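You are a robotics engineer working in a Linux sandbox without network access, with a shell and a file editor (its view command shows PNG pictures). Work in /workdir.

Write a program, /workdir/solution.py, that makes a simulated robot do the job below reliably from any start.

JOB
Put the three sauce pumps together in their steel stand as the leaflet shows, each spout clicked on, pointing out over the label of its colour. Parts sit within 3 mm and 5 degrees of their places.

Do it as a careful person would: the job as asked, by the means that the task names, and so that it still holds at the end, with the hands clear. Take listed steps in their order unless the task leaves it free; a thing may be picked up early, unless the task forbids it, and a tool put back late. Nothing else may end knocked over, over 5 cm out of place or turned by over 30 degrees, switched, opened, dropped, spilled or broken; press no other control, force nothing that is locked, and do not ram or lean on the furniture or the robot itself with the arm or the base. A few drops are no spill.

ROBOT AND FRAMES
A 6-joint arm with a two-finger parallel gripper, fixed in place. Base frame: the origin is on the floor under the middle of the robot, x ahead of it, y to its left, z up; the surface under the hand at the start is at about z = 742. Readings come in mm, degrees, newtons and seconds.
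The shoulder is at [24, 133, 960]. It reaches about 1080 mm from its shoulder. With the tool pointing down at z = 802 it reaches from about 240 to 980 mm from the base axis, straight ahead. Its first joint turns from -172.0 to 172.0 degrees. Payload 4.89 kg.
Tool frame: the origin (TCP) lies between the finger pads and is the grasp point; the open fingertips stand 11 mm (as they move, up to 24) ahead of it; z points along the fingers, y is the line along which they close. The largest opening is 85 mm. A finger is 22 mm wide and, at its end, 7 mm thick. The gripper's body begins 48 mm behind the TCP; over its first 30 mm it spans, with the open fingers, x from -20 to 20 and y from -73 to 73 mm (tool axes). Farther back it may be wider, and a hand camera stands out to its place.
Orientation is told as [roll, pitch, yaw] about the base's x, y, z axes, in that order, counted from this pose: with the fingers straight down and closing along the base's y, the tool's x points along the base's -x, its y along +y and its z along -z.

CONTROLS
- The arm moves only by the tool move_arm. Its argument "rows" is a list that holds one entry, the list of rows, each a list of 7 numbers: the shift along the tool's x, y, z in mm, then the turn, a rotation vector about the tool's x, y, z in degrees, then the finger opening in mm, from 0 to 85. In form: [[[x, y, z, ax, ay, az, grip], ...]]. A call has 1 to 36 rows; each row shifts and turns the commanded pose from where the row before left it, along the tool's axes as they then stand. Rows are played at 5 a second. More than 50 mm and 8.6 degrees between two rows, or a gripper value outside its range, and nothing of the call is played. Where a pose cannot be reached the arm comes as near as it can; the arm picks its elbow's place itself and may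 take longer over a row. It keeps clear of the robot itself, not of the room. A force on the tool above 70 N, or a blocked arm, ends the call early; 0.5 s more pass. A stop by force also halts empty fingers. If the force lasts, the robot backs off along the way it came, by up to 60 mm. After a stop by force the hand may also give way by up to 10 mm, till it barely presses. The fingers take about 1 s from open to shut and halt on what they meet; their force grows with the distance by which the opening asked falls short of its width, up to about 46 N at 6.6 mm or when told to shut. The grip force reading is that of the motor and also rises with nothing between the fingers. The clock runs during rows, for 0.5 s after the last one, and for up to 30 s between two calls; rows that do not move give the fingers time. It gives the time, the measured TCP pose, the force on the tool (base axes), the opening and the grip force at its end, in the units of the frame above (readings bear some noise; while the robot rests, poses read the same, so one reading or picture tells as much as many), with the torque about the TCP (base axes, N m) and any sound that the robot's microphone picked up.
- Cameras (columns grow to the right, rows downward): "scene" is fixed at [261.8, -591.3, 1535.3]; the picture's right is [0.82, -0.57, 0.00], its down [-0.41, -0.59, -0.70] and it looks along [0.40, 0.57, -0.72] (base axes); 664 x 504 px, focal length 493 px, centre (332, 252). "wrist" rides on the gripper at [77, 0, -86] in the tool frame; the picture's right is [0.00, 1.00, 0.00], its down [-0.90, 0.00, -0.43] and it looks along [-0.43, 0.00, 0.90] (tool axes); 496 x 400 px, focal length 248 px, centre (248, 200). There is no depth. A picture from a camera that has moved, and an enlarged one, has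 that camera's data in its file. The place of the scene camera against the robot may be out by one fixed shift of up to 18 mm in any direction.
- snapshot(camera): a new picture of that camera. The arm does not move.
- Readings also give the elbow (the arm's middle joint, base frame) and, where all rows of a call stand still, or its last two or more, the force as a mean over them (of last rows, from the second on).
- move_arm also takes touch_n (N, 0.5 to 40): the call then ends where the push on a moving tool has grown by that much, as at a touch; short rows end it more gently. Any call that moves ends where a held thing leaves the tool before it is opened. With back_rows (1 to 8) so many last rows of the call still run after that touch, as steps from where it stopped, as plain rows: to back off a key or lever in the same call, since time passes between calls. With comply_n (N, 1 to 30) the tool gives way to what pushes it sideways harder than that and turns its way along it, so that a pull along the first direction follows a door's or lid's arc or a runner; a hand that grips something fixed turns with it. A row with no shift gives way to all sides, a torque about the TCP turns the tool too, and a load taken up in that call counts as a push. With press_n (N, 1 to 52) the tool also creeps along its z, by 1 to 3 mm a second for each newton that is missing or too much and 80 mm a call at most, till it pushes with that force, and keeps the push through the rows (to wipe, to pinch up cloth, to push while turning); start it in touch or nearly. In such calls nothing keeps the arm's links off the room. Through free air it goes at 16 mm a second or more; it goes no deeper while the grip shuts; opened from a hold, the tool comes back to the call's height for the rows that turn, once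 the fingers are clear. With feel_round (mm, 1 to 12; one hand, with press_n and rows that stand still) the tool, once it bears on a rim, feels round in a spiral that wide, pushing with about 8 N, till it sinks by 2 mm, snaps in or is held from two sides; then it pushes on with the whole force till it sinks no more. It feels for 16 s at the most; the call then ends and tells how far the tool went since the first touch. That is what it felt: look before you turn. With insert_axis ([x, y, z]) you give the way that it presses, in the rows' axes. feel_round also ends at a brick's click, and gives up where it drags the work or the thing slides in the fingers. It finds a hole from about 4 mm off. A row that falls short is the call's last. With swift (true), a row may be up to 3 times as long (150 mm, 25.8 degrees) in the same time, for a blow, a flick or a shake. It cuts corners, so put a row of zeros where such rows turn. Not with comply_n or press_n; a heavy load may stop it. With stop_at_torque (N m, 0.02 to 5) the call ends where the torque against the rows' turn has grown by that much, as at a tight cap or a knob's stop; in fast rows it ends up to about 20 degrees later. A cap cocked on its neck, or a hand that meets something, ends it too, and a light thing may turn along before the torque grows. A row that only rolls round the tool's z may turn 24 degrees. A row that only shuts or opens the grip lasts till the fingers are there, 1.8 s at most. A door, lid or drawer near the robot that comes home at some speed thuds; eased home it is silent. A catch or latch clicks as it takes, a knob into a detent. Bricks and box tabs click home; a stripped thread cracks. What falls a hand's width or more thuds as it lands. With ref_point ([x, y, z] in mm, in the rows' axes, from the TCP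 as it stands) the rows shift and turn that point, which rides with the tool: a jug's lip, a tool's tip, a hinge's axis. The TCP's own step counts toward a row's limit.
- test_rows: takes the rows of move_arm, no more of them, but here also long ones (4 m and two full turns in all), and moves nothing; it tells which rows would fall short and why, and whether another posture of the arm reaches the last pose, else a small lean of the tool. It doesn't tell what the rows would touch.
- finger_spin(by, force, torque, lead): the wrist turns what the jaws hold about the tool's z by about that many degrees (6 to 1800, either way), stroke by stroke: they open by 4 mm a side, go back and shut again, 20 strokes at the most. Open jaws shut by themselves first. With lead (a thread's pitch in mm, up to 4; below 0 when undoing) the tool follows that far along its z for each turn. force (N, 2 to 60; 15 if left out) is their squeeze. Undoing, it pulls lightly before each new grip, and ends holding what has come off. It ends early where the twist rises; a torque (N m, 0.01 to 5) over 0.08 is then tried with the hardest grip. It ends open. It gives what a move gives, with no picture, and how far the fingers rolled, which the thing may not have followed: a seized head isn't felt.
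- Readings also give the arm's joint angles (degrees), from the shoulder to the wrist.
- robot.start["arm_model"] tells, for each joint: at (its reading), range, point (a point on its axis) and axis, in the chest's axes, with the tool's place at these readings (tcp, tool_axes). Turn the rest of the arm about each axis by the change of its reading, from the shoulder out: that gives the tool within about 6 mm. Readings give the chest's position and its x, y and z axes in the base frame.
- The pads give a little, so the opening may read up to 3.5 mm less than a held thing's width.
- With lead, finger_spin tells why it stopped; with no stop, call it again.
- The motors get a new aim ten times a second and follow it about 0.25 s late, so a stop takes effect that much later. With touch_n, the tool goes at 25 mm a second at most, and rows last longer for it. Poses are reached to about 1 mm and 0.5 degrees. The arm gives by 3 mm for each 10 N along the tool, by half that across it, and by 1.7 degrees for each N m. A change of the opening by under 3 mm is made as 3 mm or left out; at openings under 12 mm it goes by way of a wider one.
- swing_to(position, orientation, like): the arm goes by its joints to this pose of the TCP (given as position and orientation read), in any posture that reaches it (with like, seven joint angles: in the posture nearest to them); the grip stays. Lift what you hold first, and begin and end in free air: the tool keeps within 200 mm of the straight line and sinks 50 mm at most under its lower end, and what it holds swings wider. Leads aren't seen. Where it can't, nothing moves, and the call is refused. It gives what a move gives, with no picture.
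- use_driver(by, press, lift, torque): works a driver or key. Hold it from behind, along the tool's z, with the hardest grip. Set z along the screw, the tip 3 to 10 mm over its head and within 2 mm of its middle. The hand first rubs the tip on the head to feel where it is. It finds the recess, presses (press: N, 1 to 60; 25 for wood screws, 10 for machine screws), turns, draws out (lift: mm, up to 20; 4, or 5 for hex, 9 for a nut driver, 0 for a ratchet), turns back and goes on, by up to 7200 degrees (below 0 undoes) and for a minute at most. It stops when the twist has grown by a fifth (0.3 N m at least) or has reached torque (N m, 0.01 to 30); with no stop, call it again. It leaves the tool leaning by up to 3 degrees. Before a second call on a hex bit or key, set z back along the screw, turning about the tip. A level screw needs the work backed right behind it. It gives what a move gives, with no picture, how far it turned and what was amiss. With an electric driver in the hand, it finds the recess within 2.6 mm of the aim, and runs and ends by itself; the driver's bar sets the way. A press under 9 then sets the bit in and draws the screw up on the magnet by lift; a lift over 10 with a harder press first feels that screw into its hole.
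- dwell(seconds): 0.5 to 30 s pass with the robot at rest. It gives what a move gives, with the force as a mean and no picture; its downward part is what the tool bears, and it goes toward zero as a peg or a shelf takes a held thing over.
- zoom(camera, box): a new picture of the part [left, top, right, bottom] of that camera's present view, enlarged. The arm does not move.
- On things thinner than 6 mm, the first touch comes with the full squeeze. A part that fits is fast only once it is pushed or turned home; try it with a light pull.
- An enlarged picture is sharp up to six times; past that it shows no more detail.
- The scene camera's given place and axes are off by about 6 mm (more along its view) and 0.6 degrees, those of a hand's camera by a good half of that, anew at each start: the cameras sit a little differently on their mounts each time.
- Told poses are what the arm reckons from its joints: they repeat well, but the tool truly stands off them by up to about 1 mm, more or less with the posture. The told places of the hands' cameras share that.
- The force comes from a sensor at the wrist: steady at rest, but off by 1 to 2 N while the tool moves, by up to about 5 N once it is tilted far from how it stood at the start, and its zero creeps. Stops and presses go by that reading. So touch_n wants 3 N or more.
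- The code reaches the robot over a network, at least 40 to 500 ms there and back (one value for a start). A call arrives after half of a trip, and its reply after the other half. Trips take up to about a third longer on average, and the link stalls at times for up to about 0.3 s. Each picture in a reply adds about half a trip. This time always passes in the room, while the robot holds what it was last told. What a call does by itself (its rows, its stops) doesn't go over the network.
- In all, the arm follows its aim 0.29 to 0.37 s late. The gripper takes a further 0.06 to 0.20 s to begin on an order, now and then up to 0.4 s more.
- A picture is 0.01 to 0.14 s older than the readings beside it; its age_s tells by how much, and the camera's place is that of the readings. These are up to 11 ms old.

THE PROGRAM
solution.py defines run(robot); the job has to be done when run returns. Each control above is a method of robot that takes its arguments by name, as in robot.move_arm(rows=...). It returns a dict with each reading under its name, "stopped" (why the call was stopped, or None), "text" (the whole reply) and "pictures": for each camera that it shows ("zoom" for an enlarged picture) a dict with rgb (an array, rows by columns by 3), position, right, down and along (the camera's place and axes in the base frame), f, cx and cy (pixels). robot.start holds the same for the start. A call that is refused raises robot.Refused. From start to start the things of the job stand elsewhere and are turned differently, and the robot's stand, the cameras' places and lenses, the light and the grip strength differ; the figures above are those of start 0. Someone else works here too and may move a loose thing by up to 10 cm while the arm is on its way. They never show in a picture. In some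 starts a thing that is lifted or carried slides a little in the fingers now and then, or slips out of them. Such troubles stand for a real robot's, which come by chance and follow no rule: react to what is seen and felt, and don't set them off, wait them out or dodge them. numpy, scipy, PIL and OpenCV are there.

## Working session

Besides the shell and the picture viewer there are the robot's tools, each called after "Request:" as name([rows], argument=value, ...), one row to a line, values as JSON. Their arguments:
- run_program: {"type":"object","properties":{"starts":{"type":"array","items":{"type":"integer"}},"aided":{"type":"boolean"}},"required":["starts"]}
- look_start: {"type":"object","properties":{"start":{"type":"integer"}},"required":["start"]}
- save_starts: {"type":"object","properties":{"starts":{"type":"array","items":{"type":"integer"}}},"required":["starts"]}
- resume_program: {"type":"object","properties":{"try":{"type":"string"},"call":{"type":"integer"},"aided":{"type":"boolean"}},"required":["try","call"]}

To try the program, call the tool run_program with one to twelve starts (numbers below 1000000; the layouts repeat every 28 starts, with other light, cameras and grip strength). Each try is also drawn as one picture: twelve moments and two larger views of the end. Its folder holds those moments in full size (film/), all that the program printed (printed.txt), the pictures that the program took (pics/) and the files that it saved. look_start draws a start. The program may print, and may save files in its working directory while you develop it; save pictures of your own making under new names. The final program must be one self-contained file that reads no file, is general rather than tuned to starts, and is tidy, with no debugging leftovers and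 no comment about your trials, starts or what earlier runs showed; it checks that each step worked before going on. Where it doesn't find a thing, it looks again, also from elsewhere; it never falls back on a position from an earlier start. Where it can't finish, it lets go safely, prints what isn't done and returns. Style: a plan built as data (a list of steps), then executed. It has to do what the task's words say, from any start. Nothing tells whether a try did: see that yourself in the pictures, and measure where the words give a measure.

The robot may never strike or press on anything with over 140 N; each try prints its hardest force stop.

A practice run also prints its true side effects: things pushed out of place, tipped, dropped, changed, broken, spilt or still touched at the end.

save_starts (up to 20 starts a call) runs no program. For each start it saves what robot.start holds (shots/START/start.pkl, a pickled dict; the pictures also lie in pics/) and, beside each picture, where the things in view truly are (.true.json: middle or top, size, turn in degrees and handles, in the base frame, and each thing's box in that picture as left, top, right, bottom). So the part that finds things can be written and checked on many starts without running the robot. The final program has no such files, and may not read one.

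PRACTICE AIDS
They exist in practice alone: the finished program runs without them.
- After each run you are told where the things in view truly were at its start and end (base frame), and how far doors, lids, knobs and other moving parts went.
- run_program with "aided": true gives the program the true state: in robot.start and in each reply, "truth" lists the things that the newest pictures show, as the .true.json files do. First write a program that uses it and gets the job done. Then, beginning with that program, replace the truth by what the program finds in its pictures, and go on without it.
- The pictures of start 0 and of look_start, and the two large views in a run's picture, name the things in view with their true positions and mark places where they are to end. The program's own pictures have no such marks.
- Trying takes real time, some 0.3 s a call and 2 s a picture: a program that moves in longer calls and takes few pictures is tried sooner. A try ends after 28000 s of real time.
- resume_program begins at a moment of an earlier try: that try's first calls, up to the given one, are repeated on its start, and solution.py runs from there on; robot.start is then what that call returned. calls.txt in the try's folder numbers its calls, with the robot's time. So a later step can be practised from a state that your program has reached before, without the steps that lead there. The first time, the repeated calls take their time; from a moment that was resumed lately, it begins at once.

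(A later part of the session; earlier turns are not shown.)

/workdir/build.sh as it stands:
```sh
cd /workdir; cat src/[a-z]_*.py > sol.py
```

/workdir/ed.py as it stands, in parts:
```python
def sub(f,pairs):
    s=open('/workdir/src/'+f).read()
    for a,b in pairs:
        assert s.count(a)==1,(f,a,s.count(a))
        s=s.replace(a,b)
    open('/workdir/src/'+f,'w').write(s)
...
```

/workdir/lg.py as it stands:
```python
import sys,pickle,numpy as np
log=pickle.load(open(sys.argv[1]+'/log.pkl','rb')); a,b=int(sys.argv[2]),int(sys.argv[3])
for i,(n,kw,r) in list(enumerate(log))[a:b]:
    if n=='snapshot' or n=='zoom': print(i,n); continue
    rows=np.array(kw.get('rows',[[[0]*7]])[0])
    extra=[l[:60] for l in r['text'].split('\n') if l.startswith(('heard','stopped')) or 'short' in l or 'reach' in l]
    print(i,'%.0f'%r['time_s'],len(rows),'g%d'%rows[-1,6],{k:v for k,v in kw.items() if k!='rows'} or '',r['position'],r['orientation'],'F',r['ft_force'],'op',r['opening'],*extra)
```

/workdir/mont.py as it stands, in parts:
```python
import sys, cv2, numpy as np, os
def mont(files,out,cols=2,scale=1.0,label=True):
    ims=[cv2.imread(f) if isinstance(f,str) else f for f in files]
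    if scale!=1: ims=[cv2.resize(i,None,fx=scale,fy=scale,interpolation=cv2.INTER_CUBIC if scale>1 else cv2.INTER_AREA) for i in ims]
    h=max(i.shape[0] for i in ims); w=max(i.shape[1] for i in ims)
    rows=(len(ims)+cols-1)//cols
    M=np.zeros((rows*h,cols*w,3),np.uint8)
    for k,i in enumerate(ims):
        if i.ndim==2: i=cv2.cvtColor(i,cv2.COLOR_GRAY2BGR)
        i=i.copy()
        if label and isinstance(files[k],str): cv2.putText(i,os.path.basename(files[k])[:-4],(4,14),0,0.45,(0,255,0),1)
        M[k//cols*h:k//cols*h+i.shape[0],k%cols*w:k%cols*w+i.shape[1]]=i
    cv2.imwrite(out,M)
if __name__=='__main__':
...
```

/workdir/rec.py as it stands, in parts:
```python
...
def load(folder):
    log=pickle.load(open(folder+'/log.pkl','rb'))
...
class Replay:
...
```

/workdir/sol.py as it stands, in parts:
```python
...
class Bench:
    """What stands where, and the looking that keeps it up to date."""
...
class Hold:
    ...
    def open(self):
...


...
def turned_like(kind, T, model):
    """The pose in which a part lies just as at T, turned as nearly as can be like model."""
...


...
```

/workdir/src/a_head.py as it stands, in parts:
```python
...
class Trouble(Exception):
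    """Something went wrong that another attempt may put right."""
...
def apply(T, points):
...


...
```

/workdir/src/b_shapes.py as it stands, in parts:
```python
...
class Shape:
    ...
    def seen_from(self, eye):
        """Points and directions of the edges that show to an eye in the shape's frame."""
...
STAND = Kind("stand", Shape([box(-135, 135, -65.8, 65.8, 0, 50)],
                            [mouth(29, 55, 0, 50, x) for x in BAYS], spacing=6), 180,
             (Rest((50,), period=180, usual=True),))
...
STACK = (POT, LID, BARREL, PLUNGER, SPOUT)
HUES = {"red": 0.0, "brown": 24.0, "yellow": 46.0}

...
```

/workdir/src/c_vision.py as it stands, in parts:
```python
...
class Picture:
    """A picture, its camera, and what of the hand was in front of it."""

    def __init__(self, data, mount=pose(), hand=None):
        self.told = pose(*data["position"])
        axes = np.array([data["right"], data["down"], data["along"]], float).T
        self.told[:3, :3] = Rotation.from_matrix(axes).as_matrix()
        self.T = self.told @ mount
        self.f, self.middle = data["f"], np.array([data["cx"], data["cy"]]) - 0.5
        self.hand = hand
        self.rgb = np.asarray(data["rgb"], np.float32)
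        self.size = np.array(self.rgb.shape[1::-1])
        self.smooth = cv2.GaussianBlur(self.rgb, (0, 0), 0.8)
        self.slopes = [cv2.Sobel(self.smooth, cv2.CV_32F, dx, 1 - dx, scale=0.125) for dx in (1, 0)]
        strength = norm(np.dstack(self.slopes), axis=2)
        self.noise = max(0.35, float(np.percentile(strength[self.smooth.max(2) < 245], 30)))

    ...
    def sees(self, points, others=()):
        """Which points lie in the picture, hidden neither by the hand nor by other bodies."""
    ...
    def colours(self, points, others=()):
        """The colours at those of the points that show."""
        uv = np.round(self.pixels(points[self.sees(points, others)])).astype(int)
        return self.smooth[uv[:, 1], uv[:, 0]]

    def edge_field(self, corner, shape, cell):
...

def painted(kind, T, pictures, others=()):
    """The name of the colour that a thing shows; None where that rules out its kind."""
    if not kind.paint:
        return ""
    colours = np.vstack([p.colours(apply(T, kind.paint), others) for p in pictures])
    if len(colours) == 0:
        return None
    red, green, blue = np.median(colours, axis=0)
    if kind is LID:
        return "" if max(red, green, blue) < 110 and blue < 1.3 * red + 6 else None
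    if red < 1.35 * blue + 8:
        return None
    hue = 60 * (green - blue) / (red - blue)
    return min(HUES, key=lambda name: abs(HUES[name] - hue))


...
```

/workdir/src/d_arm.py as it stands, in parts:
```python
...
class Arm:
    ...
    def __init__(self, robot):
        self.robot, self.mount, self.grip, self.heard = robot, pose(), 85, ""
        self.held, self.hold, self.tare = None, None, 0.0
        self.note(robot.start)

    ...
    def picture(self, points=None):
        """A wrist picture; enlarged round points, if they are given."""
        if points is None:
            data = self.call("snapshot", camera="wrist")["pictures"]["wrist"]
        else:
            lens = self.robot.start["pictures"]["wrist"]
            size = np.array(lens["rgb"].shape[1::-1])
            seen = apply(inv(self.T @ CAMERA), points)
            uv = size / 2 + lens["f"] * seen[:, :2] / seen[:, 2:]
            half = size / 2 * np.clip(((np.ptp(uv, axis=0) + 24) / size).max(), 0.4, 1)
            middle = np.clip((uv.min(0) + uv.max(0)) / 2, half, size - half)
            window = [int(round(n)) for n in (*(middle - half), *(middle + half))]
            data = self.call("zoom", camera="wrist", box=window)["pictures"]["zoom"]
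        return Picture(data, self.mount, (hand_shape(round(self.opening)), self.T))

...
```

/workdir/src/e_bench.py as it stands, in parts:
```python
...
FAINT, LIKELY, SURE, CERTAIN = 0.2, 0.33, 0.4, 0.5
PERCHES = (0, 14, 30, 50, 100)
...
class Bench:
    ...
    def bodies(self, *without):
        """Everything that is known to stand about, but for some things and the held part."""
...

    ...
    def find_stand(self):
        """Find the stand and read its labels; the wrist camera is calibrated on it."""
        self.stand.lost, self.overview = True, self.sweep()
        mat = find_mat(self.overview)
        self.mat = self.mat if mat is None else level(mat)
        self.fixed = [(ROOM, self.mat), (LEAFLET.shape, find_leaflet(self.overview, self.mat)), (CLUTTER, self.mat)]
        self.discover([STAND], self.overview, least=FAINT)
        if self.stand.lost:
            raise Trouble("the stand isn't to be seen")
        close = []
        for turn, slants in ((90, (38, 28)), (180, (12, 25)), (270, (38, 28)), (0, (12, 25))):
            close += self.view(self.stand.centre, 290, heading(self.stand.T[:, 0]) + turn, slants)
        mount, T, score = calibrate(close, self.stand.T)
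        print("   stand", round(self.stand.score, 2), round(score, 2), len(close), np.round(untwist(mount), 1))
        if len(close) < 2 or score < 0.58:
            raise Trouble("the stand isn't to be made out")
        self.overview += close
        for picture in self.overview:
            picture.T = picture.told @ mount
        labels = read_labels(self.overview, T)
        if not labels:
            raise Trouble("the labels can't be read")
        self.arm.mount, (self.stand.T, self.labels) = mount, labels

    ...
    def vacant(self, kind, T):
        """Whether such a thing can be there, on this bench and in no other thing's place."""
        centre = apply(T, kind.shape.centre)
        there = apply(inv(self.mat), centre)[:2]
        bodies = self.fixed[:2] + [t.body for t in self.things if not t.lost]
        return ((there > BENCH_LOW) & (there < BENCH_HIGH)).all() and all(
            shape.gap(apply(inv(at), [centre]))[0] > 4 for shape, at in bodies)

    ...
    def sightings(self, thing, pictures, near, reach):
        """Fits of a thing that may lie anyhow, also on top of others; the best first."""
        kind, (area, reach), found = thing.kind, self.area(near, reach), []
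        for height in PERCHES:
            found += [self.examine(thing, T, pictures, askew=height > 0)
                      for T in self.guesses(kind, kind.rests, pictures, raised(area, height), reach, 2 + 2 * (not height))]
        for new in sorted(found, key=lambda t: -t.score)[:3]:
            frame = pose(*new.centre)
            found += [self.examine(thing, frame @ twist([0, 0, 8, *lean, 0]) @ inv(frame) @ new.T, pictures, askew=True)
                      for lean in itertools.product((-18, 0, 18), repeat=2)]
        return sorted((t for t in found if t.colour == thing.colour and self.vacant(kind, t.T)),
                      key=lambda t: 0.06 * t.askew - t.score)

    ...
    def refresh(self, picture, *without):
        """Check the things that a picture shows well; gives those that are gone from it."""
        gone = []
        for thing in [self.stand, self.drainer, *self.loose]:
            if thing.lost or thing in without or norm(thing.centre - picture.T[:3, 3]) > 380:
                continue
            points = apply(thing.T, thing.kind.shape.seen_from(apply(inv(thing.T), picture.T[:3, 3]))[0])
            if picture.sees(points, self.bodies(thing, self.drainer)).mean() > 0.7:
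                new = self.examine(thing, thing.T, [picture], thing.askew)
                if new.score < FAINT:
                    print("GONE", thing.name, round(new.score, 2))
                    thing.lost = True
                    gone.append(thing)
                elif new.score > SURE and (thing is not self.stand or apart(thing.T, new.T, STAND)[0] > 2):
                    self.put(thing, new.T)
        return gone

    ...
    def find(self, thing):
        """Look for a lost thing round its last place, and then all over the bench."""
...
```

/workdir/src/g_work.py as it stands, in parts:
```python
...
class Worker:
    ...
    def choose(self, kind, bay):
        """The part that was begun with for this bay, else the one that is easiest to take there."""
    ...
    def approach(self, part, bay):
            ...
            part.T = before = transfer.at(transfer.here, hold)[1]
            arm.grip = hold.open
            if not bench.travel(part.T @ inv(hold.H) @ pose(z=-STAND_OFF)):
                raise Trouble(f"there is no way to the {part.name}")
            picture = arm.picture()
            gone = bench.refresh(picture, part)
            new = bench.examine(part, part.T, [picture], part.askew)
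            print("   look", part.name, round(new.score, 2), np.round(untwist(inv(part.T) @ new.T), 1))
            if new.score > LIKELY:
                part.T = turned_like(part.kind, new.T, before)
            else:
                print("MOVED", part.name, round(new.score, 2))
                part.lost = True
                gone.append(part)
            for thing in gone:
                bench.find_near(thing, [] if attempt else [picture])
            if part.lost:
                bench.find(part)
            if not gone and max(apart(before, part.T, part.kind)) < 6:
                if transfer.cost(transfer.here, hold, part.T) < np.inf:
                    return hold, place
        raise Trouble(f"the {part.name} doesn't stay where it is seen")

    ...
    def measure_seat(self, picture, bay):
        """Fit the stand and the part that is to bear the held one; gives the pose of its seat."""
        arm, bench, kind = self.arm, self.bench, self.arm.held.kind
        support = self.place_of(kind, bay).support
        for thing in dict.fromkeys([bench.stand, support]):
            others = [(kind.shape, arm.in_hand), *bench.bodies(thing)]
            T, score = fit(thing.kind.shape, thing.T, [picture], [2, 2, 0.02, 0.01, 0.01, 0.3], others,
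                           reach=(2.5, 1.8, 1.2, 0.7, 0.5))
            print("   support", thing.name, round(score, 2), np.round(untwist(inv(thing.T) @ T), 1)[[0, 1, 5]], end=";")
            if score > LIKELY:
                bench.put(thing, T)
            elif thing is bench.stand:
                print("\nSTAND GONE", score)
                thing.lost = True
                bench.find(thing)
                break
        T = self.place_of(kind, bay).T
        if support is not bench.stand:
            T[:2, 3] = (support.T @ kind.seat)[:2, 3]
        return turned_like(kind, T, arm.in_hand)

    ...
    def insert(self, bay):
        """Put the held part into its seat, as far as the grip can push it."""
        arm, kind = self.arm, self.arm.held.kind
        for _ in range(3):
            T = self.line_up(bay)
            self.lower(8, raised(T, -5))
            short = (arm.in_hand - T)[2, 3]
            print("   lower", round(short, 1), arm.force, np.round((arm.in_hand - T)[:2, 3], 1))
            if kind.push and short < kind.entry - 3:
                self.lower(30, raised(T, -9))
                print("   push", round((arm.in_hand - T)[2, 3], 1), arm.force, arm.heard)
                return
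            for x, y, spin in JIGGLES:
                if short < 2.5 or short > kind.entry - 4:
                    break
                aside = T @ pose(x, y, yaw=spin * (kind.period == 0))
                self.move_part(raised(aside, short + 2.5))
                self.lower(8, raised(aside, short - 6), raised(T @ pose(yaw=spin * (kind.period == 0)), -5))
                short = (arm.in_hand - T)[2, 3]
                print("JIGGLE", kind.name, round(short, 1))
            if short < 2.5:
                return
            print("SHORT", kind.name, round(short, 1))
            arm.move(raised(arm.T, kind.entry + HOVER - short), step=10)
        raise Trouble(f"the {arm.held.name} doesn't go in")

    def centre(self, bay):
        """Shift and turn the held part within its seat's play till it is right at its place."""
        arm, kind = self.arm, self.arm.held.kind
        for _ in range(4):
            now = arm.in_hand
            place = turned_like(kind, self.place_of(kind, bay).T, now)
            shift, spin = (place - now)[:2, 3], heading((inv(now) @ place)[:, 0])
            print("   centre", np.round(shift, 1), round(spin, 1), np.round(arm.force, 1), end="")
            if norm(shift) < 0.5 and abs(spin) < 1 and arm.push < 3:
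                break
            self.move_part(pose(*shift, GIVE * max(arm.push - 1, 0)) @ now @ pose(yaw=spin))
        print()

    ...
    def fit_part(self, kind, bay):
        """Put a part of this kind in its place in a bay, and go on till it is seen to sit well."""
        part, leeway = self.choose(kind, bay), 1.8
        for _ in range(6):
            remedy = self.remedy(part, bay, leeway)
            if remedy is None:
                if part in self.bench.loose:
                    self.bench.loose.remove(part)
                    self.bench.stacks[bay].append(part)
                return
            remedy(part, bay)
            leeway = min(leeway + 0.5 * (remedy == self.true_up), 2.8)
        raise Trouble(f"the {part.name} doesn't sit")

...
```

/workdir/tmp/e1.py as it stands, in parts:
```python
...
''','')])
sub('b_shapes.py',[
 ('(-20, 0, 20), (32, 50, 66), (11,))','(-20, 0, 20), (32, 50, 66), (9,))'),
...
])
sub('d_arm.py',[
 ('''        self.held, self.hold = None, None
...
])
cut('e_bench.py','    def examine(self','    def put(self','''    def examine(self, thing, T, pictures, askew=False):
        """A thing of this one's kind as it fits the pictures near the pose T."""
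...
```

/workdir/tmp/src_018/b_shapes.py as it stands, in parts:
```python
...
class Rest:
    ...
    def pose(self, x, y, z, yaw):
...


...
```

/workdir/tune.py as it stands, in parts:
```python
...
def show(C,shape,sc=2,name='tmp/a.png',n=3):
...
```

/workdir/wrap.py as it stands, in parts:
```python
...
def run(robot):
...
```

```bash
cd /workdir && cat > tmp/e2.py <<'E'
import sys; sys.path.insert(0,'/workdir')
from ed import *
sub('c_vision.py',[
('''    """A picture, its camera, and what of the hand was in front of it."""

    def __init__(self, data, mount=pose(), hand=None):''','''    """A picture, its camera (off its told place by mount), and what of the hand was in front of it."""

    def __init__(self, data, mount=pose(), white=1.0, hand=None):'''),
('''        self.hand = hand
''','''        self.white, self.hand = white, hand
'''),
('''        return self.smooth[uv[:, 1], uv[:, 0]]
''','''        return self.smooth[uv[:, 1], uv[:, 0]] / self.white

    def share(self, shape, T, others=()):
        """How much of a body's outline the picture ought to show."""
        return self.sees(apply(T, shape.seen_from(apply(inv(T), self.T[:3, 3]))[0]), others).mean()
'''),
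('''def painted(kind''','''def white_point(pictures):
    """The colour cast of a camera: most of what is bright on the bench is grey or white."""
    colours = np.vstack([p.smooth[::4, ::4].reshape(-1, 3) for p in pictures])
    colours = colours[colours.max(1) < 245]
    colours = colours[colours.sum(1) >= np.percentile(colours.sum(1), 55)]
    return np.median(colours / colours.mean(1, keepdims=True), axis=0)


def painted(kind'''),
('if red < 1.35 * blue + 8:','if red < 1.15 * blue + 4:'),
])
sub('b_shapes.py',[('"brown": 24.0, "yellow": 46.0','"brown": 21.0, "yellow": 46.0')])
sub('d_arm.py',[('''        self.robot, self.mount, self.grip, self.heard = robot, pose(), 85, ""
''','''        self.robot, self.grip, self.heard = robot, 85, ""
        self.mount, self.white = pose(), 1.0
'''),('Picture(data, self.mount, (hand','Picture(data, self.mount, self.white, (hand')])
sub('e_bench.py',[('''        self.overview += close
        for picture in self.overview:
            picture.T = picture.told @ mount
''','''        self.arm.white = white_point(self.overview)
        self.overview += close
        for picture in self.overview:
            picture.T, picture.white = picture.told @ mount, self.arm.white
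'''),
('''        bodies = self.fixed[:2] + [t.body for t in self.things if not t.lost]
''','''        bodies = self.fixed[:2] + [t.body for t in self.things if not t.lost and kind is not STAND]
'''),
('''            points = apply(thing.T, thing.kind.shape.seen_from(apply(inv(thing.T), picture.T[:3, 3]))[0])
            if picture.sees(points, self.bodies(thing, self.drainer)).mean() > 0.7:
''','''            if picture.share(*thing.body, self.bodies(thing, self.drainer)) > 0.7:
'''),
('''        for height in PERCHES:''','''        for height in PERCHES if kind in STACK else (0,):'''),
('''        for new in sorted(found, key=lambda t: -t.score)[:3]:''','''        for new in sorted(found, key=lambda t: -t.score)[:3 * (kind in STACK)]:'''),
])
sub('g_work.py',[('''            elif thing is bench.stand:
                print("\\nSTAND GONE", score)
                thing.lost = True
                bench.find(thing)
                break
''','''            elif thing is bench.stand and score < FAINT and picture.share(*thing.body, others) > 0.15:
                thing.lost = True
                raise Trouble("the stand has been moved")
'''),
('''        raise Trouble(f"the {arm.held.name} doesn't go in")''','''        self.bench.stand.lost = True
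        raise Trouble(f"the {arm.held.name} doesn't go in")'''),
('''        part, leeway = self.choose(kind, bay), 1.8
''','''        if self.bench.stand.lost:
            self.bench.find(self.bench.stand)
        part, leeway = self.choose(kind, bay), 1.8
'''),
('''            if new.score > LIKELY:
                part.T = turned_like(part.kind, new.T, before)
''','''            if new.score > LIKELY and new.colour not in (None, part.colour):
                for spout in bench.loose:
                    spout.lost |= spout.colour in (new.colour, part.colour)
            elif new.score > LIKELY:
                part.T = turned_like(part.kind, new.T, before)
'''),
('''            if part.lost:
                bench.find(part)
            if not gone and''','''            if part.lost:
                bench.find(part)
            elif not gone and'''),
])
E
python tmp/e2.py; sh build.sh; python -c "import sol"; sed -n 1,45p runs/019_start17/out.txt | cut -c1-200 | grep -E "centre|sits"; grep -cE "NOT SITTING" runs/019_start17/out.txt; grep -A1 centre runs/019_start17/out.txt | grep -v '^--' | tail -18 | cut -c1-200
```

```text
   centre [-0.6  0. ] 0.1 [-0.4 -0.1  0.5]   centre [-0.6  0. ] 0.1 [-0.7 -0.3 -0.1]   centre [ 0.4 -0.6] 0.1 [-0.5  0.  -0.2]   centre [-0.4  0.4] -0.4 [-0.3  0.1 -1. ]
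   sits pot 0.87 [-0.4 -1.3 -0. ] [-0.   0.  -0.1]
   centre [-0.1  0.7] 0.2 [-0.4 -0.5  0. ]   centre [-0.2  0.7] 0.2 [-0.8 -0.5 -0.1]   centre [ 0.2 -0.7] -0.3 [-1.   0.   0.6]   centre [-0.6 -0.5] 0.2 [-0.8 -0.3 -0.2]
   sits pot 0.9 [ 0.1 -0.3  0.3] [-0.1  0.1  0.2]
   centre [-0.7  0.5] 0.1 [-0.6 -0.2 -0.1]   centre [ 0.5 -0. ] 0.1 [-0.6 -0.5  0. ]   centre [-0.5  0.4] 0.1 [-0.8 -0.3 -0.2]   centre [ 0.2 -0. ] 0.1 [-0.6 -0.5  0. ]
   sits pot 0.89 [-0.5 -0.2  0.4] [-0.  -0.  -0.2]
   centre [1.3 0.4] -0.1 [-0.6  0.   0.7]   centre [0.1 0. ] -0.1 [-0.9 -0.3 -0.3]
   sits lid 0.9 [-0.3 -0.2  0.8] [-0.4 -0.1  0. ]
0
   centre [0.9 0.4] 0.1 [-0.2  0.2  0.4]   centre [-0.5 -0. ] 0.1 [-0.1 -0.1 -0.1]
   sits lid 0.88 [0.4 0.1 0.8] [-0.4 -0.  -0. ]
   centre [0.4 0.8] 0.0 [-0.3 -0.4  0.5]   centre [0.  0.2] 0.0 [-0.5 -0.6  0.3]
   sits barrel 0.85 [-0.5 -0.   0.7] [ 0.1 -0.3 -0. ]
   centre [-0.6  0.5] 0.0 [-0.1  0.3  0.7]   centre [ 1.1 -0.2] 0.0 [-0.3 -0.2 -0.3]   centre [0.1 0.3] 0.0 [-0.6 -0.5 -0.3]
   sits barrel 0.86 [-0.3 -0.3  0.6] [ 0.1 -0.2 -0. ]
   centre [-1.  -0.1] -0.0 [-0.3 -0.1  0.6]   centre [ 0.1 -0.5] -0.0 [-0.4 -0.5  0. ]
   sits barrel 0.85 [-0.8  0.6  0.4] [-0.1 -0.3  0. ]
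   centre [-1.4 -0.4] -0.0 [ 0.1 -0.9  5.7]   centre [ 1.2 -0.4] -0.0 [ 0.3 -0.5  0. ]   centre [ 0.6 -0.3] 0.0 [-0.6 -0.1 -0.2]   centre [-0.5  0.2] 0.0 [-0.6  0.  -0.2]
   sits plunger 0.77 [ 0.  -0.6  0.9] [-0.1  0.5 -0. ]
   centre [-0.2  0.5] 0.0 [ 0.8 -0.8  5.1]   centre [-0.   0.4] 0.0 [-0.6  0.   2.7]   centre [ 0.6 -0.6] -0.0 [-0.8 -0.7  0. ]   centre [-0.6 -0.3] -0.0 [-0.5  0.  -0.1]
   sits plunger 0.81 [ 0.  -0.2  0.8] [-0.1  0.2 -0. ]
   centre [-0.8 -0.6] 0.0 [ 0. -1.  4.]   centre [-0.1 -0.2] 0.0 [0.9 0.5 2.5]   centre [-0.  -0.1] 0.0 [0.6 0.5 2.7]   centre [ 0.3 -0. ] 0.0 [-0.3  0.1  0. ]
   sits plunger 0.79 [-1.1  0.1  0.8] [-0.3  0.2 -0. ]
   centre [-0.5 -0.2] 0.2 [-0.6 -0.5  5. ]   centre [0.2 0.2] -0.3 [-0.3  0.1  2.7]   centre [0.2 0.2] 0.2 [ 0.2  0.3 -0.3]
   sits red spout 0.81 [-0.4 -0.4  1.3] [-0.4  0.1 -0.2]
   centre [-1.2  0.4] -0.2 [-1.5  0.4  5. ]   centre [ 0.  -0.3] 0.3 [ 1.1 -0.6  1.8]
   sits yellow spout 0.82 [-0.3 -0.1  1.6] [-0.5  0.1 -0.3]
```

```bash
cd /workdir && sed -i 's/if norm(shift) < 0.5 and abs(spin) < 1 and arm.push < 3:/if norm(shift) < 0.6 and abs(spin) < 1 and arm.push < 4:/' src/g_work.py && sh build.sh
```

```text
(no output)
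```

Request:
run_program(starts=[18,19,20,21,24], aided=true)

```text
start 18: the program ran to its end; ended at 715 s after 323 calls; force stops 0; side effects: none; picture: runs/020_start18/film.png
truly, at the start (base frame, mm): sauce pump stand middle [465.0, -501.0, 766.0], turned -132.0 degrees; sauce pot middle [644.0, -505.0, 786.0], turned 141.0 degrees; pump lid middle [566.0, -287.0, 755.0], turned 71.0 degrees; pump barrel middle [559.0, -598.0, 796.0], turned 41.0 degrees; pump plunger middle [284.0, -727.0, 798.0], turned -130.0 degrees; sauce pot middle [753.0, -387.0, 786.0], turned -153.0 degrees; pump lid middle [675.0, -222.0, 755.0], turned -152.0 degrees; pump barrel middle [511.0, -644.0, 796.0], turned -49.0 degrees; pump plunger middle [332.0, -767.0, 798.0], turned -130.0 degrees; sauce pot middle [900.0, -217.0, 786.0], turned 53.0 degrees; pump lid middle [801.0, -87.0, 754.0], turned 169.0 degrees; pump barrel middle [363.0, -360.0, 794.0], turned 91.0 degrees; pump plunger middle [379.0, -807.0, 798.0], turned -130.0 degrees; red spout middle [231.0, -567.0, 756.0], turned 41.0 degrees; yellow spout middle [213.0, -659.0, 755.0], turned 57.0 degrees; brown spout middle [262.0, -478.0, 754.0], turned -94.0 degrees
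truly, at the end (base frame, mm): sauce pump stand middle [465.0, -501.0, 766.0], turned -132.0 degrees; sauce pot middle [407.0, -565.0, 794.0], turned -132.0 degrees; pump lid middle [464.0, -501.0, 846.0], turned -132.0 degrees; pump barrel middle [390.0, -550.0, 819.0], turned 31.0 degrees; pump plunger middle [447.0, -486.0, 866.0], turned -117.0 degrees; sauce pot middle [465.0, -501.0, 794.0], turned -132.0 degrees; pump lid middle [522.0, -437.0, 846.0], turned -132.0 degrees; pump barrel middle [448.0, -486.0, 819.0], turned -15.0 degrees; pump plunger middle [504.0, -421.0, 866.0], turned -117.0 degrees; sauce pot middle [521.0, -437.0, 794.0], turned 48.0 degrees; pump lid middle [407.0, -564.0, 846.0], turned -132.0 degrees; pump barrel middle [505.0, -422.0, 819.0], turned 94.0 degrees; pump plunger middle [389.0, -550.0, 866.0], turned -131.0 degrees; red spout middle [488.0, -406.0, 922.0], turned -132.0 degrees; yellow spout middle [431.0, -471.0, 922.0], turned -132.0 degrees; brown spout middle [375.0, -533.0, 922.0], turned -139.0 degrees
STOPOVER yellow spout 0 0 8.6
NOT SITTING red spout 0.71 [ 0.7  1.9 -1.3] [-0.1  0.2  0.3]
All three pumps are together.

start 19: the program ran to its end; ended at 678 s after 306 calls; force stops 0; side effects: none; picture: runs/020_start19/film.png
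truly, at the start (base frame, mm): sauce pump stand middle [671.0, -98.0, 766.0], turned -91.0 degrees; sauce pot middle [843.0, 384.0, 785.0], turned -89.0 degrees; pump lid middle [469.0, 7.0, 753.0], turned -1.0 degrees; pump barrel middle [934.0, -368.0, 794.0], turned -8.0 degrees; pump plunger middle [705.0, -349.0, 798.0], turned -92.0 degrees; sauce pot middle [793.0, 164.0, 786.0], turned -22.0 degrees; pump lid middle [624.0, 138.0, 755.0], turned -164.0 degrees; pump barrel middle [415.0, -160.0, 794.0], turned 117.0 degrees; pump plunger middle [767.0, -351.0, 798.0], turned -92.0 degrees; sauce pot middle [909.0, 242.0, 786.0], turned -14.0 degrees; pump lid middle [654.0, 340.0, 755.0], turned 96.0 degrees; pump barrel middle [827.0, -61.0, 796.0], turned -91.0 degrees; pump plunger middle [828.0, -353.0, 798.0], turned -92.0 degrees; red spout middle [555.0, -294.0, 754.0], turned 120.0 degrees; yellow spout middle [567.0, -386.0, 755.0], turned -103.0 degrees; brown spout middle [823.0, -183.0, 755.0], turned 7.0 degrees
truly, at the end (base frame, mm): sauce pump stand middle [671.0, -98.0, 766.0], turned -91.0 degrees; sauce pot middle [671.0, -12.0, 794.0], turned -91.0 degrees; pump lid middle [671.0, -98.0, 846.0], turned -90.0 degrees; pump barrel middle [647.0, -183.0, 819.0], turned -9.0 degrees; pump plunger middle [649.0, -98.0, 866.0], turned -75.0 degrees; sauce pot middle [671.0, -98.0, 794.0], turned -90.0 degrees; pump lid middle [670.0, -12.0, 846.0], turned -91.0 degrees; pump barrel middle [649.0, -98.0, 819.0], turned 154.0 degrees; pump plunger middle [648.0, -12.0, 866.0], turned -76.0 degrees; sauce pot middle [670.0, -184.0, 794.0], turned -90.0 degrees; pump lid middle [669.0, -184.0, 846.0], turned -90.0 degrees; pump barrel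 middle [648.0, -11.0, 819.0], turned -91.0 degrees; pump plunger middle [647.0, -183.0, 866.0], turned -90.0 degrees; red spout middle [626.0, -8.0, 922.0], turned -100.0 degrees; yellow spout middle [626.0, -98.0, 922.0], turned -90.0 degrees; brown spout middle [625.0, -183.0, 922.0], turned -91.0 degrees
JIGGLE barrel 3.3
JIGGLE barrel 3.4
JIGGLE barrel 3.4
JIGGLE barrel 3.6
JIGGLE barrel 3.2
JIGGLE barrel 3.4
SHORT barrel 3.4
JIGGLE barrel 0.1
All three pumps are together.

start 20: the program ran to its end; ended at 615 s after 310 calls; force stops 0; side effects: none; picture: runs/020_start20/film.png
truly, at the start (base frame, mm): sauce pump stand middle [622.0, -70.0, 766.0], turned 159.0 degrees; sauce pot middle [796.0, 97.0, 786.0], turned -75.0 degrees; pump lid middle [847.0, -16.0, 755.0], turned -179.0 degrees; pump barrel middle [729.0, -249.0, 796.0], turned 167.0 degrees; pump plunger middle [762.0, -383.0, 798.0], turned -95.0 degrees; sauce pot middle [904.0, 228.0, 786.0], turned -28.0 degrees; pump lid middle [528.0, 151.0, 753.0], turned -8.0 degrees; pump barrel middle [856.0, -142.0, 796.0], turned -153.0 degrees; pump plunger middle [824.0, -389.0, 798.0], turned -95.0 degrees; sauce pot middle [805.0, 379.0, 786.0], turned -48.0 degrees; pump lid middle [677.0, 331.0, 755.0], turned 155.0 degrees; pump barrel middle [1019.0, -397.0, 794.0], turned -47.0 degrees; pump plunger middle [885.0, -394.0, 798.0], turned -95.0 degrees; red spout middle [534.0, -363.0, 754.0], turned -118.0 degrees; yellow spout middle [651.0, -392.0, 755.0], turned 31.0 degrees; brown spout middle [640.0, -238.0, 755.0], turned -111.0 degrees
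truly, at the end (base frame, mm): sauce pump stand middle [622.0, -70.0, 766.0], turned 159.0 degrees; sauce pot middle [702.0, -99.0, 794.0], turned -21.0 degrees; pump lid middle [702.0, -99.0, 846.0], turned 159.0 degrees; pump barrel middle [710.0, -79.0, 819.0], turned 175.0 degrees; pump plunger middle [630.0, -49.0, 866.0], turned -82.0 degrees; sauce pot middle [542.0, -40.0, 793.0], turned -21.0 degrees; pump lid middle [541.0, -39.0, 845.0], turned 159.0 degrees; pump barrel middle [630.0, -49.0, 818.0], turned -159.0 degrees; pump plunger middle [710.0, -79.0, 866.0], turned -81.0 degrees; sauce pot middle [622.0, -70.0, 794.0], turned -20.0 degrees; pump lid middle [622.0, -69.0, 845.0], turned 160.0 degrees; pump barrel middle [549.0, -18.0, 818.0], turned -38.0 degrees; pump plunger middle [549.0, -18.0, 865.0], turned -82.0 degrees; red spout middle [718.0, -58.0, 921.0], turned 159.0 degrees; yellow spout middle [638.0, -28.0, 921.0], turned 159.0 degrees; brown spout middle [557.0, 3.0, 920.0], turned 159.0 degrees
SLID plunger 0.76 [ 1.4  0.4 -3.2  0.7 -0.5 -0.3]
NOT SITTING yellow spout 0.78 [2.4 1.1 1.5] [-0.1 -0.9  1.8]
All three pumps are together.

start 21: the program ran to its end; ended at 1095 s after 467 calls; force stops 0; side effects: none; picture: runs/020_start21/film.png
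truly, at the start (base frame, mm): sauce pump stand middle [665.0, -50.0, 766.0], turned -90.0 degrees; sauce pot middle [788.0, 156.0, 786.0], turned -177.0 degrees; pump lid middle [492.0, -24.0, 753.0], turned -40.0 degrees; pump barrel middle [940.0, -417.0, 756.0], turned -101.0 degrees; pump plunger middle [713.0, -298.0, 798.0], turned -93.0 degrees; sauce pot middle [896.0, 265.0, 786.0], turned -92.0 degrees; pump lid middle [495.0, 270.0, 753.0], turned 94.0 degrees; pump barrel middle [798.0, 10.0, 796.0], turned -11.0 degrees; pump plunger middle [775.0, -301.0, 798.0], turned -93.0 degrees; sauce pot middle [779.0, 425.0, 786.0], turned 1.0 degrees; pump lid middle [739.0, 274.0, 755.0], turned -94.0 degrees; pump barrel middle [825.0, -50.0, 796.0], turned 113.0 degrees; pump plunger middle [837.0, -305.0, 798.0], turned -93.0 degrees; red spout middle [503.0, -144.0, 754.0], turned 30.0 degrees; yellow spout middle [436.0, -320.0, 754.0], turned -3.0 degrees; brown spout middle [625.0, -272.0, 755.0], turned -89.0 degrees
truly, at the end (base frame, mm): sauce pump stand middle [665.0, -50.0, 766.0], turned -90.0 degrees; sauce pot middle [665.0, -136.0, 794.0], turned -90.0 degrees; pump lid middle [665.0, -49.0, 846.0], turned -90.0 degrees; pump barrel middle [642.0, -135.0, 819.0], turned -85.0 degrees; pump plunger middle [642.0, 36.0, 866.0], turned -74.0 degrees; sauce pot middle [665.0, -50.0, 794.0], turned -90.0 degrees; pump lid middle [664.0, -136.0, 846.0], turned -90.0 degrees; pump barrel middle [642.0, -50.0, 819.0], turned -24.0 degrees; pump plunger middle [643.0, -50.0, 866.0], turned -74.0 degrees; sauce pot middle [664.0, 36.0, 794.0], turned -90.0 degrees; pump lid middle [664.0, 35.0, 846.0], turned -90.0 degrees; pump barrel middle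 [641.0, 36.0, 819.0], turned 126.0 degrees; pump plunger middle [642.0, -135.0, 866.0], turned -91.0 degrees; red spout middle [620.0, 36.0, 922.0], turned -90.0 degrees; yellow spout middle [620.0, -50.0, 922.0], turned -90.0 degrees; brown spout middle [620.0, -135.0, 922.0], turned -90.0 degrees
rrel [572. 435. 763.] 0.38 [565. 422. 786.] 88 0.33 True
SEARCH barrel [706. 509. 855.] 0.23 [684. 532. 798.] 84 0.18 True
SEARCH barrel [784. 520. 809.] 0.22 [802. 525. 757.] 87 0.12 False
SEARCH barrel [575. 438. 757.] 0.28 [564. 433. 756.] 87 0.33 False
SEARCH barrel [610. -38. 893.] 0.33 [620.  -7. 795.] 180 0.28 False
SEARCH barrel [ 714. -235.  800.] 0.21 [ 674. -236.  756.] 87 0.25 False
SEARCH barrel [573. 435. 765.] 0.38 [553. 425. 787.] 89 0.29 True
SEARCH barrel [ 441. -301.  796.] 0.3 [ 479. -308.  757.] 86 0.14 False
SEARCH barrel [ 649. -274.  796.] 0.25 [ 677. -247.  767.] 90 0.24 True
Trouble (fit the barrel of pump 3): a barrel isn't to be seen.
SEARCH barrel [573. 435. 763.] 0.4 [572. 436. 757.] 87 0.24 False
SEARCH barrel [708. 509. 855.] 0.3 [684. 525. 757.] 87 0.14 False
SEARCH barrel [532. 458. 827.] 0.21 [570. 429. 756.] 87 0.56 False
All three pumps are together.

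start 24: the program ran to its end; ended at 566 s after 280 calls; force stops 0; side effects: none; picture: runs/020_start24/film.png
truly, at the start (base frame, mm): sauce pump stand middle [665.0, -100.0, 766.0], turned -90.0 degrees; sauce pot middle [807.0, -112.0, 786.0], turned 133.0 degrees; pump lid middle [648.0, 119.0, 755.0], turned -85.0 degrees; pump barrel middle [530.0, -108.0, 794.0], turned 161.0 degrees; pump plunger middle [707.0, -381.0, 798.0], turned -97.0 degrees; sauce pot middle [780.0, 188.0, 786.0], turned -88.0 degrees; pump lid middle [645.0, 202.0, 755.0], turned -88.0 degrees; pump barrel middle [829.0, -231.0, 796.0], turned -65.0 degrees; pump plunger middle [769.0, -388.0, 798.0], turned -97.0 degrees; sauce pot middle [839.0, 386.0, 786.0], turned 156.0 degrees; pump lid middle [440.0, 219.0, 753.0], turned 121.0 degrees; pump barrel middle [838.0, -334.0, 800.0], turned -97.0 degrees; pump plunger middle [831.0, -395.0, 798.0], turned -97.0 degrees; red spout middle [610.0, -363.0, 755.0], turned -108.0 degrees; yellow spout middle [429.0, -380.0, 754.0], turned -27.0 degrees; brown spout middle [533.0, -253.0, 754.0], turned 67.0 degrees
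truly, at the end (base frame, mm): sauce pump stand middle [665.0, -100.0, 766.0], turned -90.0 degrees; sauce pot middle [665.0, -186.0, 794.0], turned 90.0 degrees; pump lid middle [665.0, -100.0, 846.0], turned -90.0 degrees; pump barrel middle [642.0, -14.0, 819.0], turned 175.0 degrees; pump plunger middle [643.0, -100.0, 866.0], turned -74.0 degrees; sauce pot middle [665.0, -14.0, 794.0], turned -90.0 degrees; pump lid middle [664.0, -14.0, 846.0], turned -90.0 degrees; pump barrel middle [643.0, -100.0, 819.0], turned -49.0 degrees; pump plunger middle [642.0, -14.0, 866.0], turned -77.0 degrees; sauce pot middle [666.0, -100.0, 794.0], turned 90.0 degrees; pump lid middle [665.0, -186.0, 846.0], turned -90.0 degrees; pump barrel middle [643.0, -186.0, 819.0], turned -75.0 degrees; pump plunger middle [643.0, -185.0, 866.0], turned -90.0 degrees; red spout middle [620.0, -14.0, 922.0], turned -90.0 degrees; yellow spout middle [621.0, -100.0, 922.0], turned -90.0 degrees; brown spout middle [621.0, -185.0, 922.0], turned -90.0 degrees
All three pumps are together.
```

```bash
cd /workdir && python judge.py runs/020*; cat > yawlog.py <<'E'
import sys,pickle,numpy as np
log=pickle.load(open(sys.argv[1]+'/log.pkl','rb')); name=sys.argv[2]; last=None
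for i,(n,kw,r) in enumerate(log):
    for t in r.get('truth') or []:
        if name in t['name']:
            v=(t['centre'],t['yaw'],t['tilt'])
            if v!=last: print(i,n,{k:v for k,v in kw.items() if k not in('rows','box','camera')},*v)
            last=v
E
python yawlog.py runs/020_start19 red | tail; grep -A14 "look red" runs/020_start19/out.txt | cut -c1-160; tail -5 runs/020_start19/out.txt;  python yawlog.py runs/020_start18 brown | tail; grep -A14 "look brown" runs/020_start18/out.txt | cut -c1-160; tail -5 runs/020_start18/out.txt
```

```text
020_start18 t715 pot 1.6/0.0/0.4 z0 a0; lid 0.6/1.0/1.1 z0 a0; bar 1.1/0.5/0.9 z0 a0; plu 2.4/1.5/1.9 z1 a0; spo 1.7/0.7/2.2 z0 a7
020_start19 t678 pot 1.5/0.0/0.5 z0 a1; lid 2.5/0.0/0.5 z0 a1; bar 2.4/0.4/0.8 z0 a0; plu 2.4/0.4/0.8 z1 a0; spo 3.6/0.8/0.4 z0 a9
020_start20 t615 pot 1.9/0.0/0.9 z1 a1; lid 1.9/1.0/0.6 z1 a1; bar 1.2/0.3/0.7 z1 a0; plu 1.2/0.3/0.7 z2 a0; spo 1.1/0.2/0.7 z2 a0
020_start21 t1095 pot 1.0/0.0/0.1 z0 a0; lid 1.5/1.0/1.0 z0 a0; bar 1.8/0.8/1.4 z0 a0; plu 0.8/0.2/1.4 z1 a0; spo 0.2/0.2/1.1 z0 a0
020_start24 t566 pot 0.1/1.0/0.1 z0 a0; lid 1.0/0.0/0.1 z0 a0; bar 0.8/0.2/0.2 z0 a0; plu 0.8/0.2/1.1 z1 a0; spo 0.2/0.8/1.4 z0 a0
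0 start {} [555.0, -294.0, 754.0] 120.0 0
243 move_arm {'touch_n': 15} [555.0, -294.0, 789.0] 120.0 0
244 move_arm {} [628.0, -9.0, 954.0] -98.0 1
246 move_arm {} [625.0, -8.0, 955.0] -99.0 3
248 move_arm {} [626.0, -7.0, 955.0] -100.0 1
249 move_arm {'touch_n': 8} [626.0, -8.0, 923.0] -100.0 1
250 move_arm {'touch_n': 30} [627.0, -8.0, 922.0] -100.0 0
252 move_arm {} [626.0, -8.0, 922.0] -100.0 0
   look red spout 0.79 [-0.8 -1.7 -0.1 -0.1  0.  -0.1]
   red spout [ 555. -293.  755.] lean 0
   round 0.77 [-0.   0.4 -0.3 -0.5 -0.   0.1]   grip 32.0 [ 0.3 -0.1 -0.1 -0.  -0.1  0. ] [0.2 0.1 0.4]
   hand 0.55 [-0.3  0.   2.   0.3  2.  -1.1]
   support stand 0.81 [ 0.7 -0.9 -0.1];   support plunger 0.3 [ 0.2  0.1 -0. ]; off 3.2
   hand 0.56 [ 0.3  0.  -0.8 -0.3 -2.2 -1.1]
   support stand 0.84 [-0.2  0.2 -0. ];   support plunger 0.35 [ 0.2  0.1 -0. ]; off 2.4
   lower 1.7 [ 0.  -1.   1.5] [0.8 0.2]
   push 0.2 [ 0.9 -0.8  6.9] heard: snap
   centre [ 0.2 -0.5] -0.1 [ 0.9 -0.8  6.9]   centre [0.4 0. ] -0.1 [1.3 0.2 2.8]
   sits red spout 0.65 [-0.2 -1.2  1.3] [-0.3 -0.   0.4]
   look yellow spout 0.84 [-0.8  1.1 -0.  -0.1  0.   0.3]
   yellow spout [ 567. -385.  755.] lean 0
   round 0.81 [ 0.2  0.2 -0.1 -0.3 -0.  -0. ]   grip 32.0 [-0.1  0.6  0.3  0.2 -0.3 -0.2] [ 0.3 -0.5  0.7]
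   hand 0.73 [-0.   0.8 -0.5  0.3  0.4 -0.4]
   sits brown spout 0.77 [-1.  -0.2  0.8] [-0.9  0.2  0. ]
   sits red spout 0.6 [ 0.1  0.4 -1.6] [-0.9  0.3 -0.3]
   sits yellow spout 0.83 [ 0.4 -0.3 -0.1] [-1.   0.8  0.3]
   sits brown spout 0.67 [-0.5 -0.1 -0.2] [-1.   0.2 -0.5]
All three pumps are together.
0 start {} [262.0, -478.0, 754.0] -94.0 3
292 move_arm {} [262.0, -477.0, 754.0] -94.0 3
293 move_arm {'touch_n': 15} [262.0, -477.0, 789.0] -94.0 3
294 move_arm {} [377.0, -534.0, 954.0] -136.0 3
296 move_arm {} [375.0, -533.0, 956.0] -137.0 1
298 move_arm {} [375.0, -533.0, 957.0] -139.0 2
299 move_arm {'touch_n': 8} [375.0, -534.0, 924.0] -139.0 2
300 move_arm {'touch_n': 30} [375.0, -533.0, 922.0] -139.0 1
303 move_arm {} [375.0, -533.0, 922.0] -139.0 0
   look brown spout 0.52 [-0.1 -1.1 -0.  -0.   0.   0.7]
   brown spout [ 261. -480.  755.] lean 0
   round 0.4 [-0.2  0.2 -0.1 -0.2 -0.1  0.7]   grip 32.0 [ 0.   0.2 -0.  -0.   0.   0.2] [ 0.6 -0.4  0.4]
   hand 0.46 [-1.4  0.5  0.8  0.5 -1.9 -1.7]
   support stand 0.77 [-0.2 -0.3  0. ];   support plunger 0.37 [ 0.1 -0.4 -0. ]; off 3.3
   hand 0.5 [ 0.3  0.3 -0.7  0.6 -2.4 -1.2]
   support stand 0.73 [-0.  -0.2  0. ];   support plunger 0.31 [-0.   0.1 -0. ]; off 2.4
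   lower 2.1 [-0.1  0.2  1.9] [ 0.4 -0.7]
   push 0.4 [ 0.6 -0.8  9.1] heard: snap
   centre [-0.1 -0.4] 0.0 [ 0.6 -0.8  9.1]   centre [ 0.2 -0.3] 0.1 [0.6 0.1 2.8]
   sits brown spout 0.55 [ 0.1 -0.4 -1.2] [-0.   0.3 -1.2]
NOT SITTING red spout 0.71 [ 0.7  1.9 -1.3] [-0.1  0.2  0.3]
   look red spout 0.66 [-0.3 -0.6  0.   0.   0.1  0.3]
   round 0.59 [-0.2 -0.8 -0.2 -0.2  0.1  0. ]   grip 32.0 [-0.1 -0.2 -0.5 -0.1  0.1 -0.2] [0.4 0.1 0.8]
   hand 0.63 [ 0.2 -0.1  0.3 -0.1  1.   0.1]
   centre [-0.4  0.8] -0.5 [0.4 0.1 0.8]   centre [-0.3  0. ] 0.0 [ 0.3 -0.5  0.2]
   sits red spout 0.76 [ 0.1 -0.1  0.8] [-0.7  0.2  0. ]
   sits yellow spout 0.75 [ 0.5  0.9 -0.9] [-0.4  0.4 -0.3]
   sits brown spout 0.39 [ 0.4 -0.1 -0.1] [-0.3  0.4 -2.2]
All three pumps are together.
```

```bash
cd /workdir && python lg.py runs/020_start19 236 256 | cut -c1-140;  python lg.py runs/020_start18 286 300 | cut -c1-140; python - <<'E'
from rec import *
from mont import mont
a=load('runs/020_start19'); b=load('runs/020_start18')
f=[v['file'] for i in range(240,256) for v in a[i][2].get('pictures',{}).values()][:3]+[v['file'] for i in range(286,300) for v in b[i][2].get('pictures',{}).values()][:3]
mont(f,'tmp/m.png',3,0.8)
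E
```

```text
236 zoom
237 540 22 g46  [532.9, -304.7, 840.5] [-0.3, -0.2, -150.0] F [0.6, -0.2, 0.2] op 46.4
238 snapshot
239 542 3 g46  [535.6, -304.6, 835.3] [-0.3, -0.2, -150.0] F [0.4, -0.6, 0.0] op 46.4
240 546 9 g46 {'touch_n': 6} [535.4, -304.2, 770.0] [-0.3, -0.2, -150.0] F [0.0, 0.0, 0.0] op 46.4
241 snapshot
242 548 1 g0  [535.4, -304.2, 770.1] [-0.3, -0.2, -150.0] F [0.2, 0.1, 0.4] op 32.0
243 551 7 g0 {'touch_n': 15} [535.2, -304.2, 805.0] [-0.3, -0.2, -150.0] F [0.3, -0.2, -0.7] op 32.0
244 557 26 g0  [649.3, -12.2, 970.4] [0.1, 0.0, -1.0] F [-0.2, -0.1, -0.3] op 31.6
245 zoom
246 560 3 g0  [645.9, -11.3, 972.9] [0.5, -2.3, -1.9] F [0.2, -0.4, 0.0] op 31.6
247 zoom
248 563 3 g0  [647.6, -11.1, 971.9] [0.0, 0.0, -3.0] F [0.9, -0.3, -0.3] op 31.6
249 566 12 g0 {'touch_n': 8} [648.1, -11.2, 939.3] [0.0, 0.0, -3.0] F [0.0, -1.0, 1.5] op 31.6 stopped in row 11: the force on the tool chan
250 568 5 g0 {'touch_n': 30} [648.1, -11.6, 937.7] [-0.1, -0.2, -3.0] F [-4.0, 0.4, 22.4] op 31.6 heard: snap
251 570 3 g0  [647.9, -11.3, 937.8] [-0.1, -0.3, -3.0] F [0.9, -0.8, 6.9] op 31.6
252 572 3 g0  [647.7, -11.9, 937.8] [0.1, -0.2, -3.0] F [1.3, 0.2, 2.8] op 31.6
253 573 1 g46  [647.7, -11.7, 936.7] [0.0, -0.2, -2.9] F [-0.1, -0.2, 0.1] op 46.4
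254 576 7 g46  [647.6, -12.0, 1006.5] [0.0, -0.2, -2.9] F [0.0, -0.2, -0.1] op 46.4
255 zoom
286 zoom
287 654 13 g46  [284.7, -480.0, 840.1] [0.0, -0.4, -0.7] F [0.4, 0.0, 0.2] op 45.7
288 snapshot
289 656 3 g46  [283.7, -480.2, 835.0] [-0.1, 0.0, 0.2] F [0.2, -0.1, 0.0] op 45.7
290 660 9 g46 {'touch_n': 6} [283.6, -479.6, 769.9] [-0.1, 0.0, 0.2] F [0.7, -0.1, 0.1] op 45.7
291 snapshot
292 662 1 g0  [283.5, -479.7, 770.0] [-0.1, 0.0, -0.2] F [0.6, -0.4, 0.4] op 32.0
293 665 7 g0 {'touch_n': 15} [283.2, -479.3, 805.2] [-0.1, 0.0, -0.2] F [0.5, -0.4, -0.9] op 32.0
294 669 13 g0  [391.2, -550.2, 969.9] [-0.2, -0.2, -41.7] F [-0.2, 0.0, -0.5] op 32.0
295 zoom
296 672 3 g0  [388.8, -550.1, 970.9] [0.6, 1.8, -43.3] F [0.2, -0.2, -0.3] op 32.0
297 zoom
298 675 3 g0  [389.0, -550.5, 971.0] [1.3, 3.8, -44.8] F [0.2, 0.2, -0.5] op 32.0
299 678 12 g0 {'touch_n': 8} [389.6, -551.2, 938.3] [0.9, 4.0, -44.8] F [-0.1, 0.2, 1.9] op 32.0 stopped in row 11: the force on the tool ch
```

View /workdir/tmp/m.png

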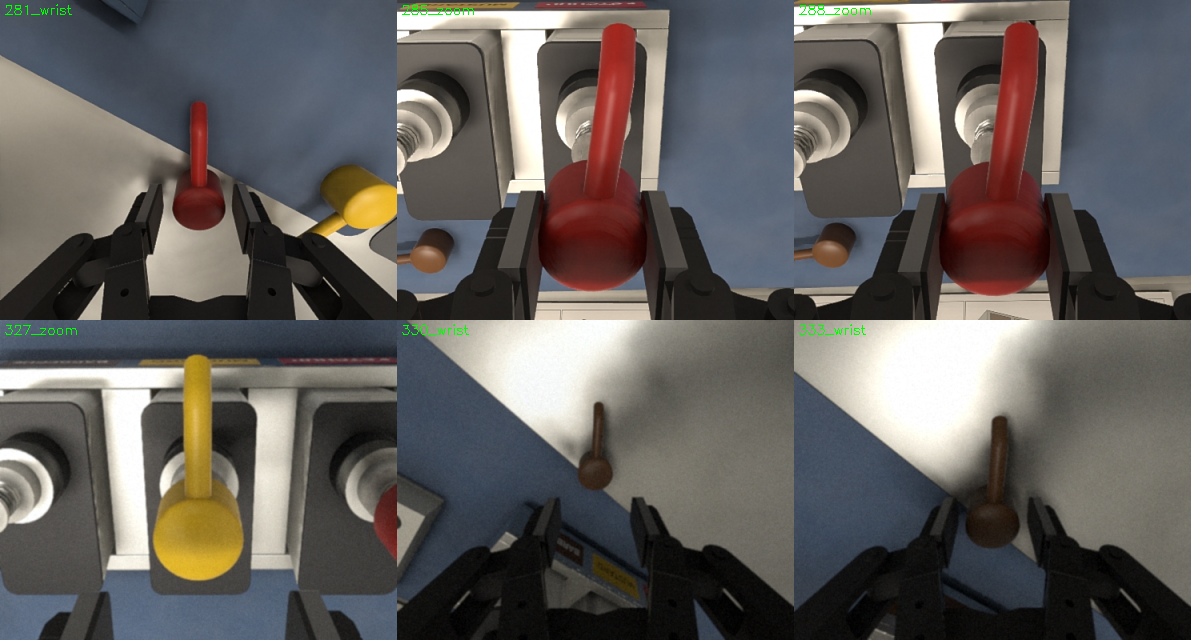

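```bash
cd /workdir && cat > hook3.py <<'E'
# dump the cases of close fits from replays: python hook3.py out.pkl runs...
import sys,sol,pickle,io,contextlib,time
from rec import *
import numpy as np
out=[]; names={id(k.shape):k.name for k in (sol.STAND,sol.DRAINER,sol.LEAFLET,*sol.STACK)}
def pack(p): return dict(data=dict(rgb=p.rgb.astype('uint8'),position=p.T[:3,3],right=p.T[:3,0],down=p.T[:3,1],along=p.T[:3,2],f=p.f,cx=p.middle[0]+.5,cy=p.middle[1]+.5),handT=p.hand[1],opening=p.opening,white=p.white)
op=sol.Arm.picture
def picture(s,*a):
    p=op(s,*a); p.opening=round(s.opening); return p
sol.Arm.picture=picture
def truth(): return [R.log[j][2]['truth'] for j in range(R.i+1) if R.log[j][2].get('truth')][-1]
of=sol.fit; seen=set()
def fit(shape,T,pictures,slack,others=(),frame=None,**kw):
    f=sys._getframe(1); chain=[]
    while f and len(chain)<4: chain.append(f.f_code.co_name); f=f.f_back
    r=of(shape,T,pictures,slack,others,frame,**kw)
    who=next((w for w in ('refresh','discover','sightings','measure_hold','remedy','approach','grip') if w in chain),None)
    if who in ('measure_hold','remedy','approach','grip') and (RUN,R.i,who) not in seen:
        seen.add((RUN,R.i,who))
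        out.append(dict(run=RUN,i=R.i,who=who,kind=names[id(shape)],T=T.copy(),pics=[pack(p) for p in pictures],slack=slack,others=[(names[id(a)],t.copy()) for a,t in others if id(a) in names],frame=frame,kw=kw,truth=truth(),result=r))
    return r
sol.fit=fit
osi=sol.Bench.sightings; S=[]
def sightings(s,thing,pictures,near,reach):
    S.append(dict(run=RUN,i=R.i,kind=thing.kind.name,colour=thing.colour,pics=[pack(p) for p in pictures],near=near,reach=reach,truth=truth(),mat=s.mat,fixed=[t for _,t in s.fixed],things=[(t.kind.name,t.colour,t.T,t.lost,t is thing) for t in s.things]))
    return osi(s,thing,pictures,near,reach)
sol.Bench.sightings=sightings
for RUN in sys.argv[2:]:
    R=Replay(RUN); t=time.time()
    with contextlib.redirect_stdout(io.StringIO()):
        try: sol.run(R)
        except End as e: pass
    print(RUN,R.i,len(R.log),len(out),len(S),round(time.time()-t))
pickle.dump(out,open(sys.argv[1],'wb')); pickle.dump(S,open(sys.argv[1]+'.search','wb'))
E
export OMP_NUM_THREADS=1 OPENBLAS_NUM_THREADS=1; (python hook3.py tmp/c0.pkl runs/020_start18 runs/020_start19 runs/020_start20 runs/020_start24 > tmp/h0.txt 2>&1 &) ; timeout 570 python hook3.py tmp/c1.pkl runs/020_start21; cat tmp/h0.txt; cp -r src tmp/src_020
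```

```text
runs/020_start21 467 468 73 24 271
runs/020_start18 323 324 74 0 61
runs/020_start19 306 307 142 0 51
runs/020_start20 310 311 217 0 51
runs/020_start24 280 281 281 0 44
```

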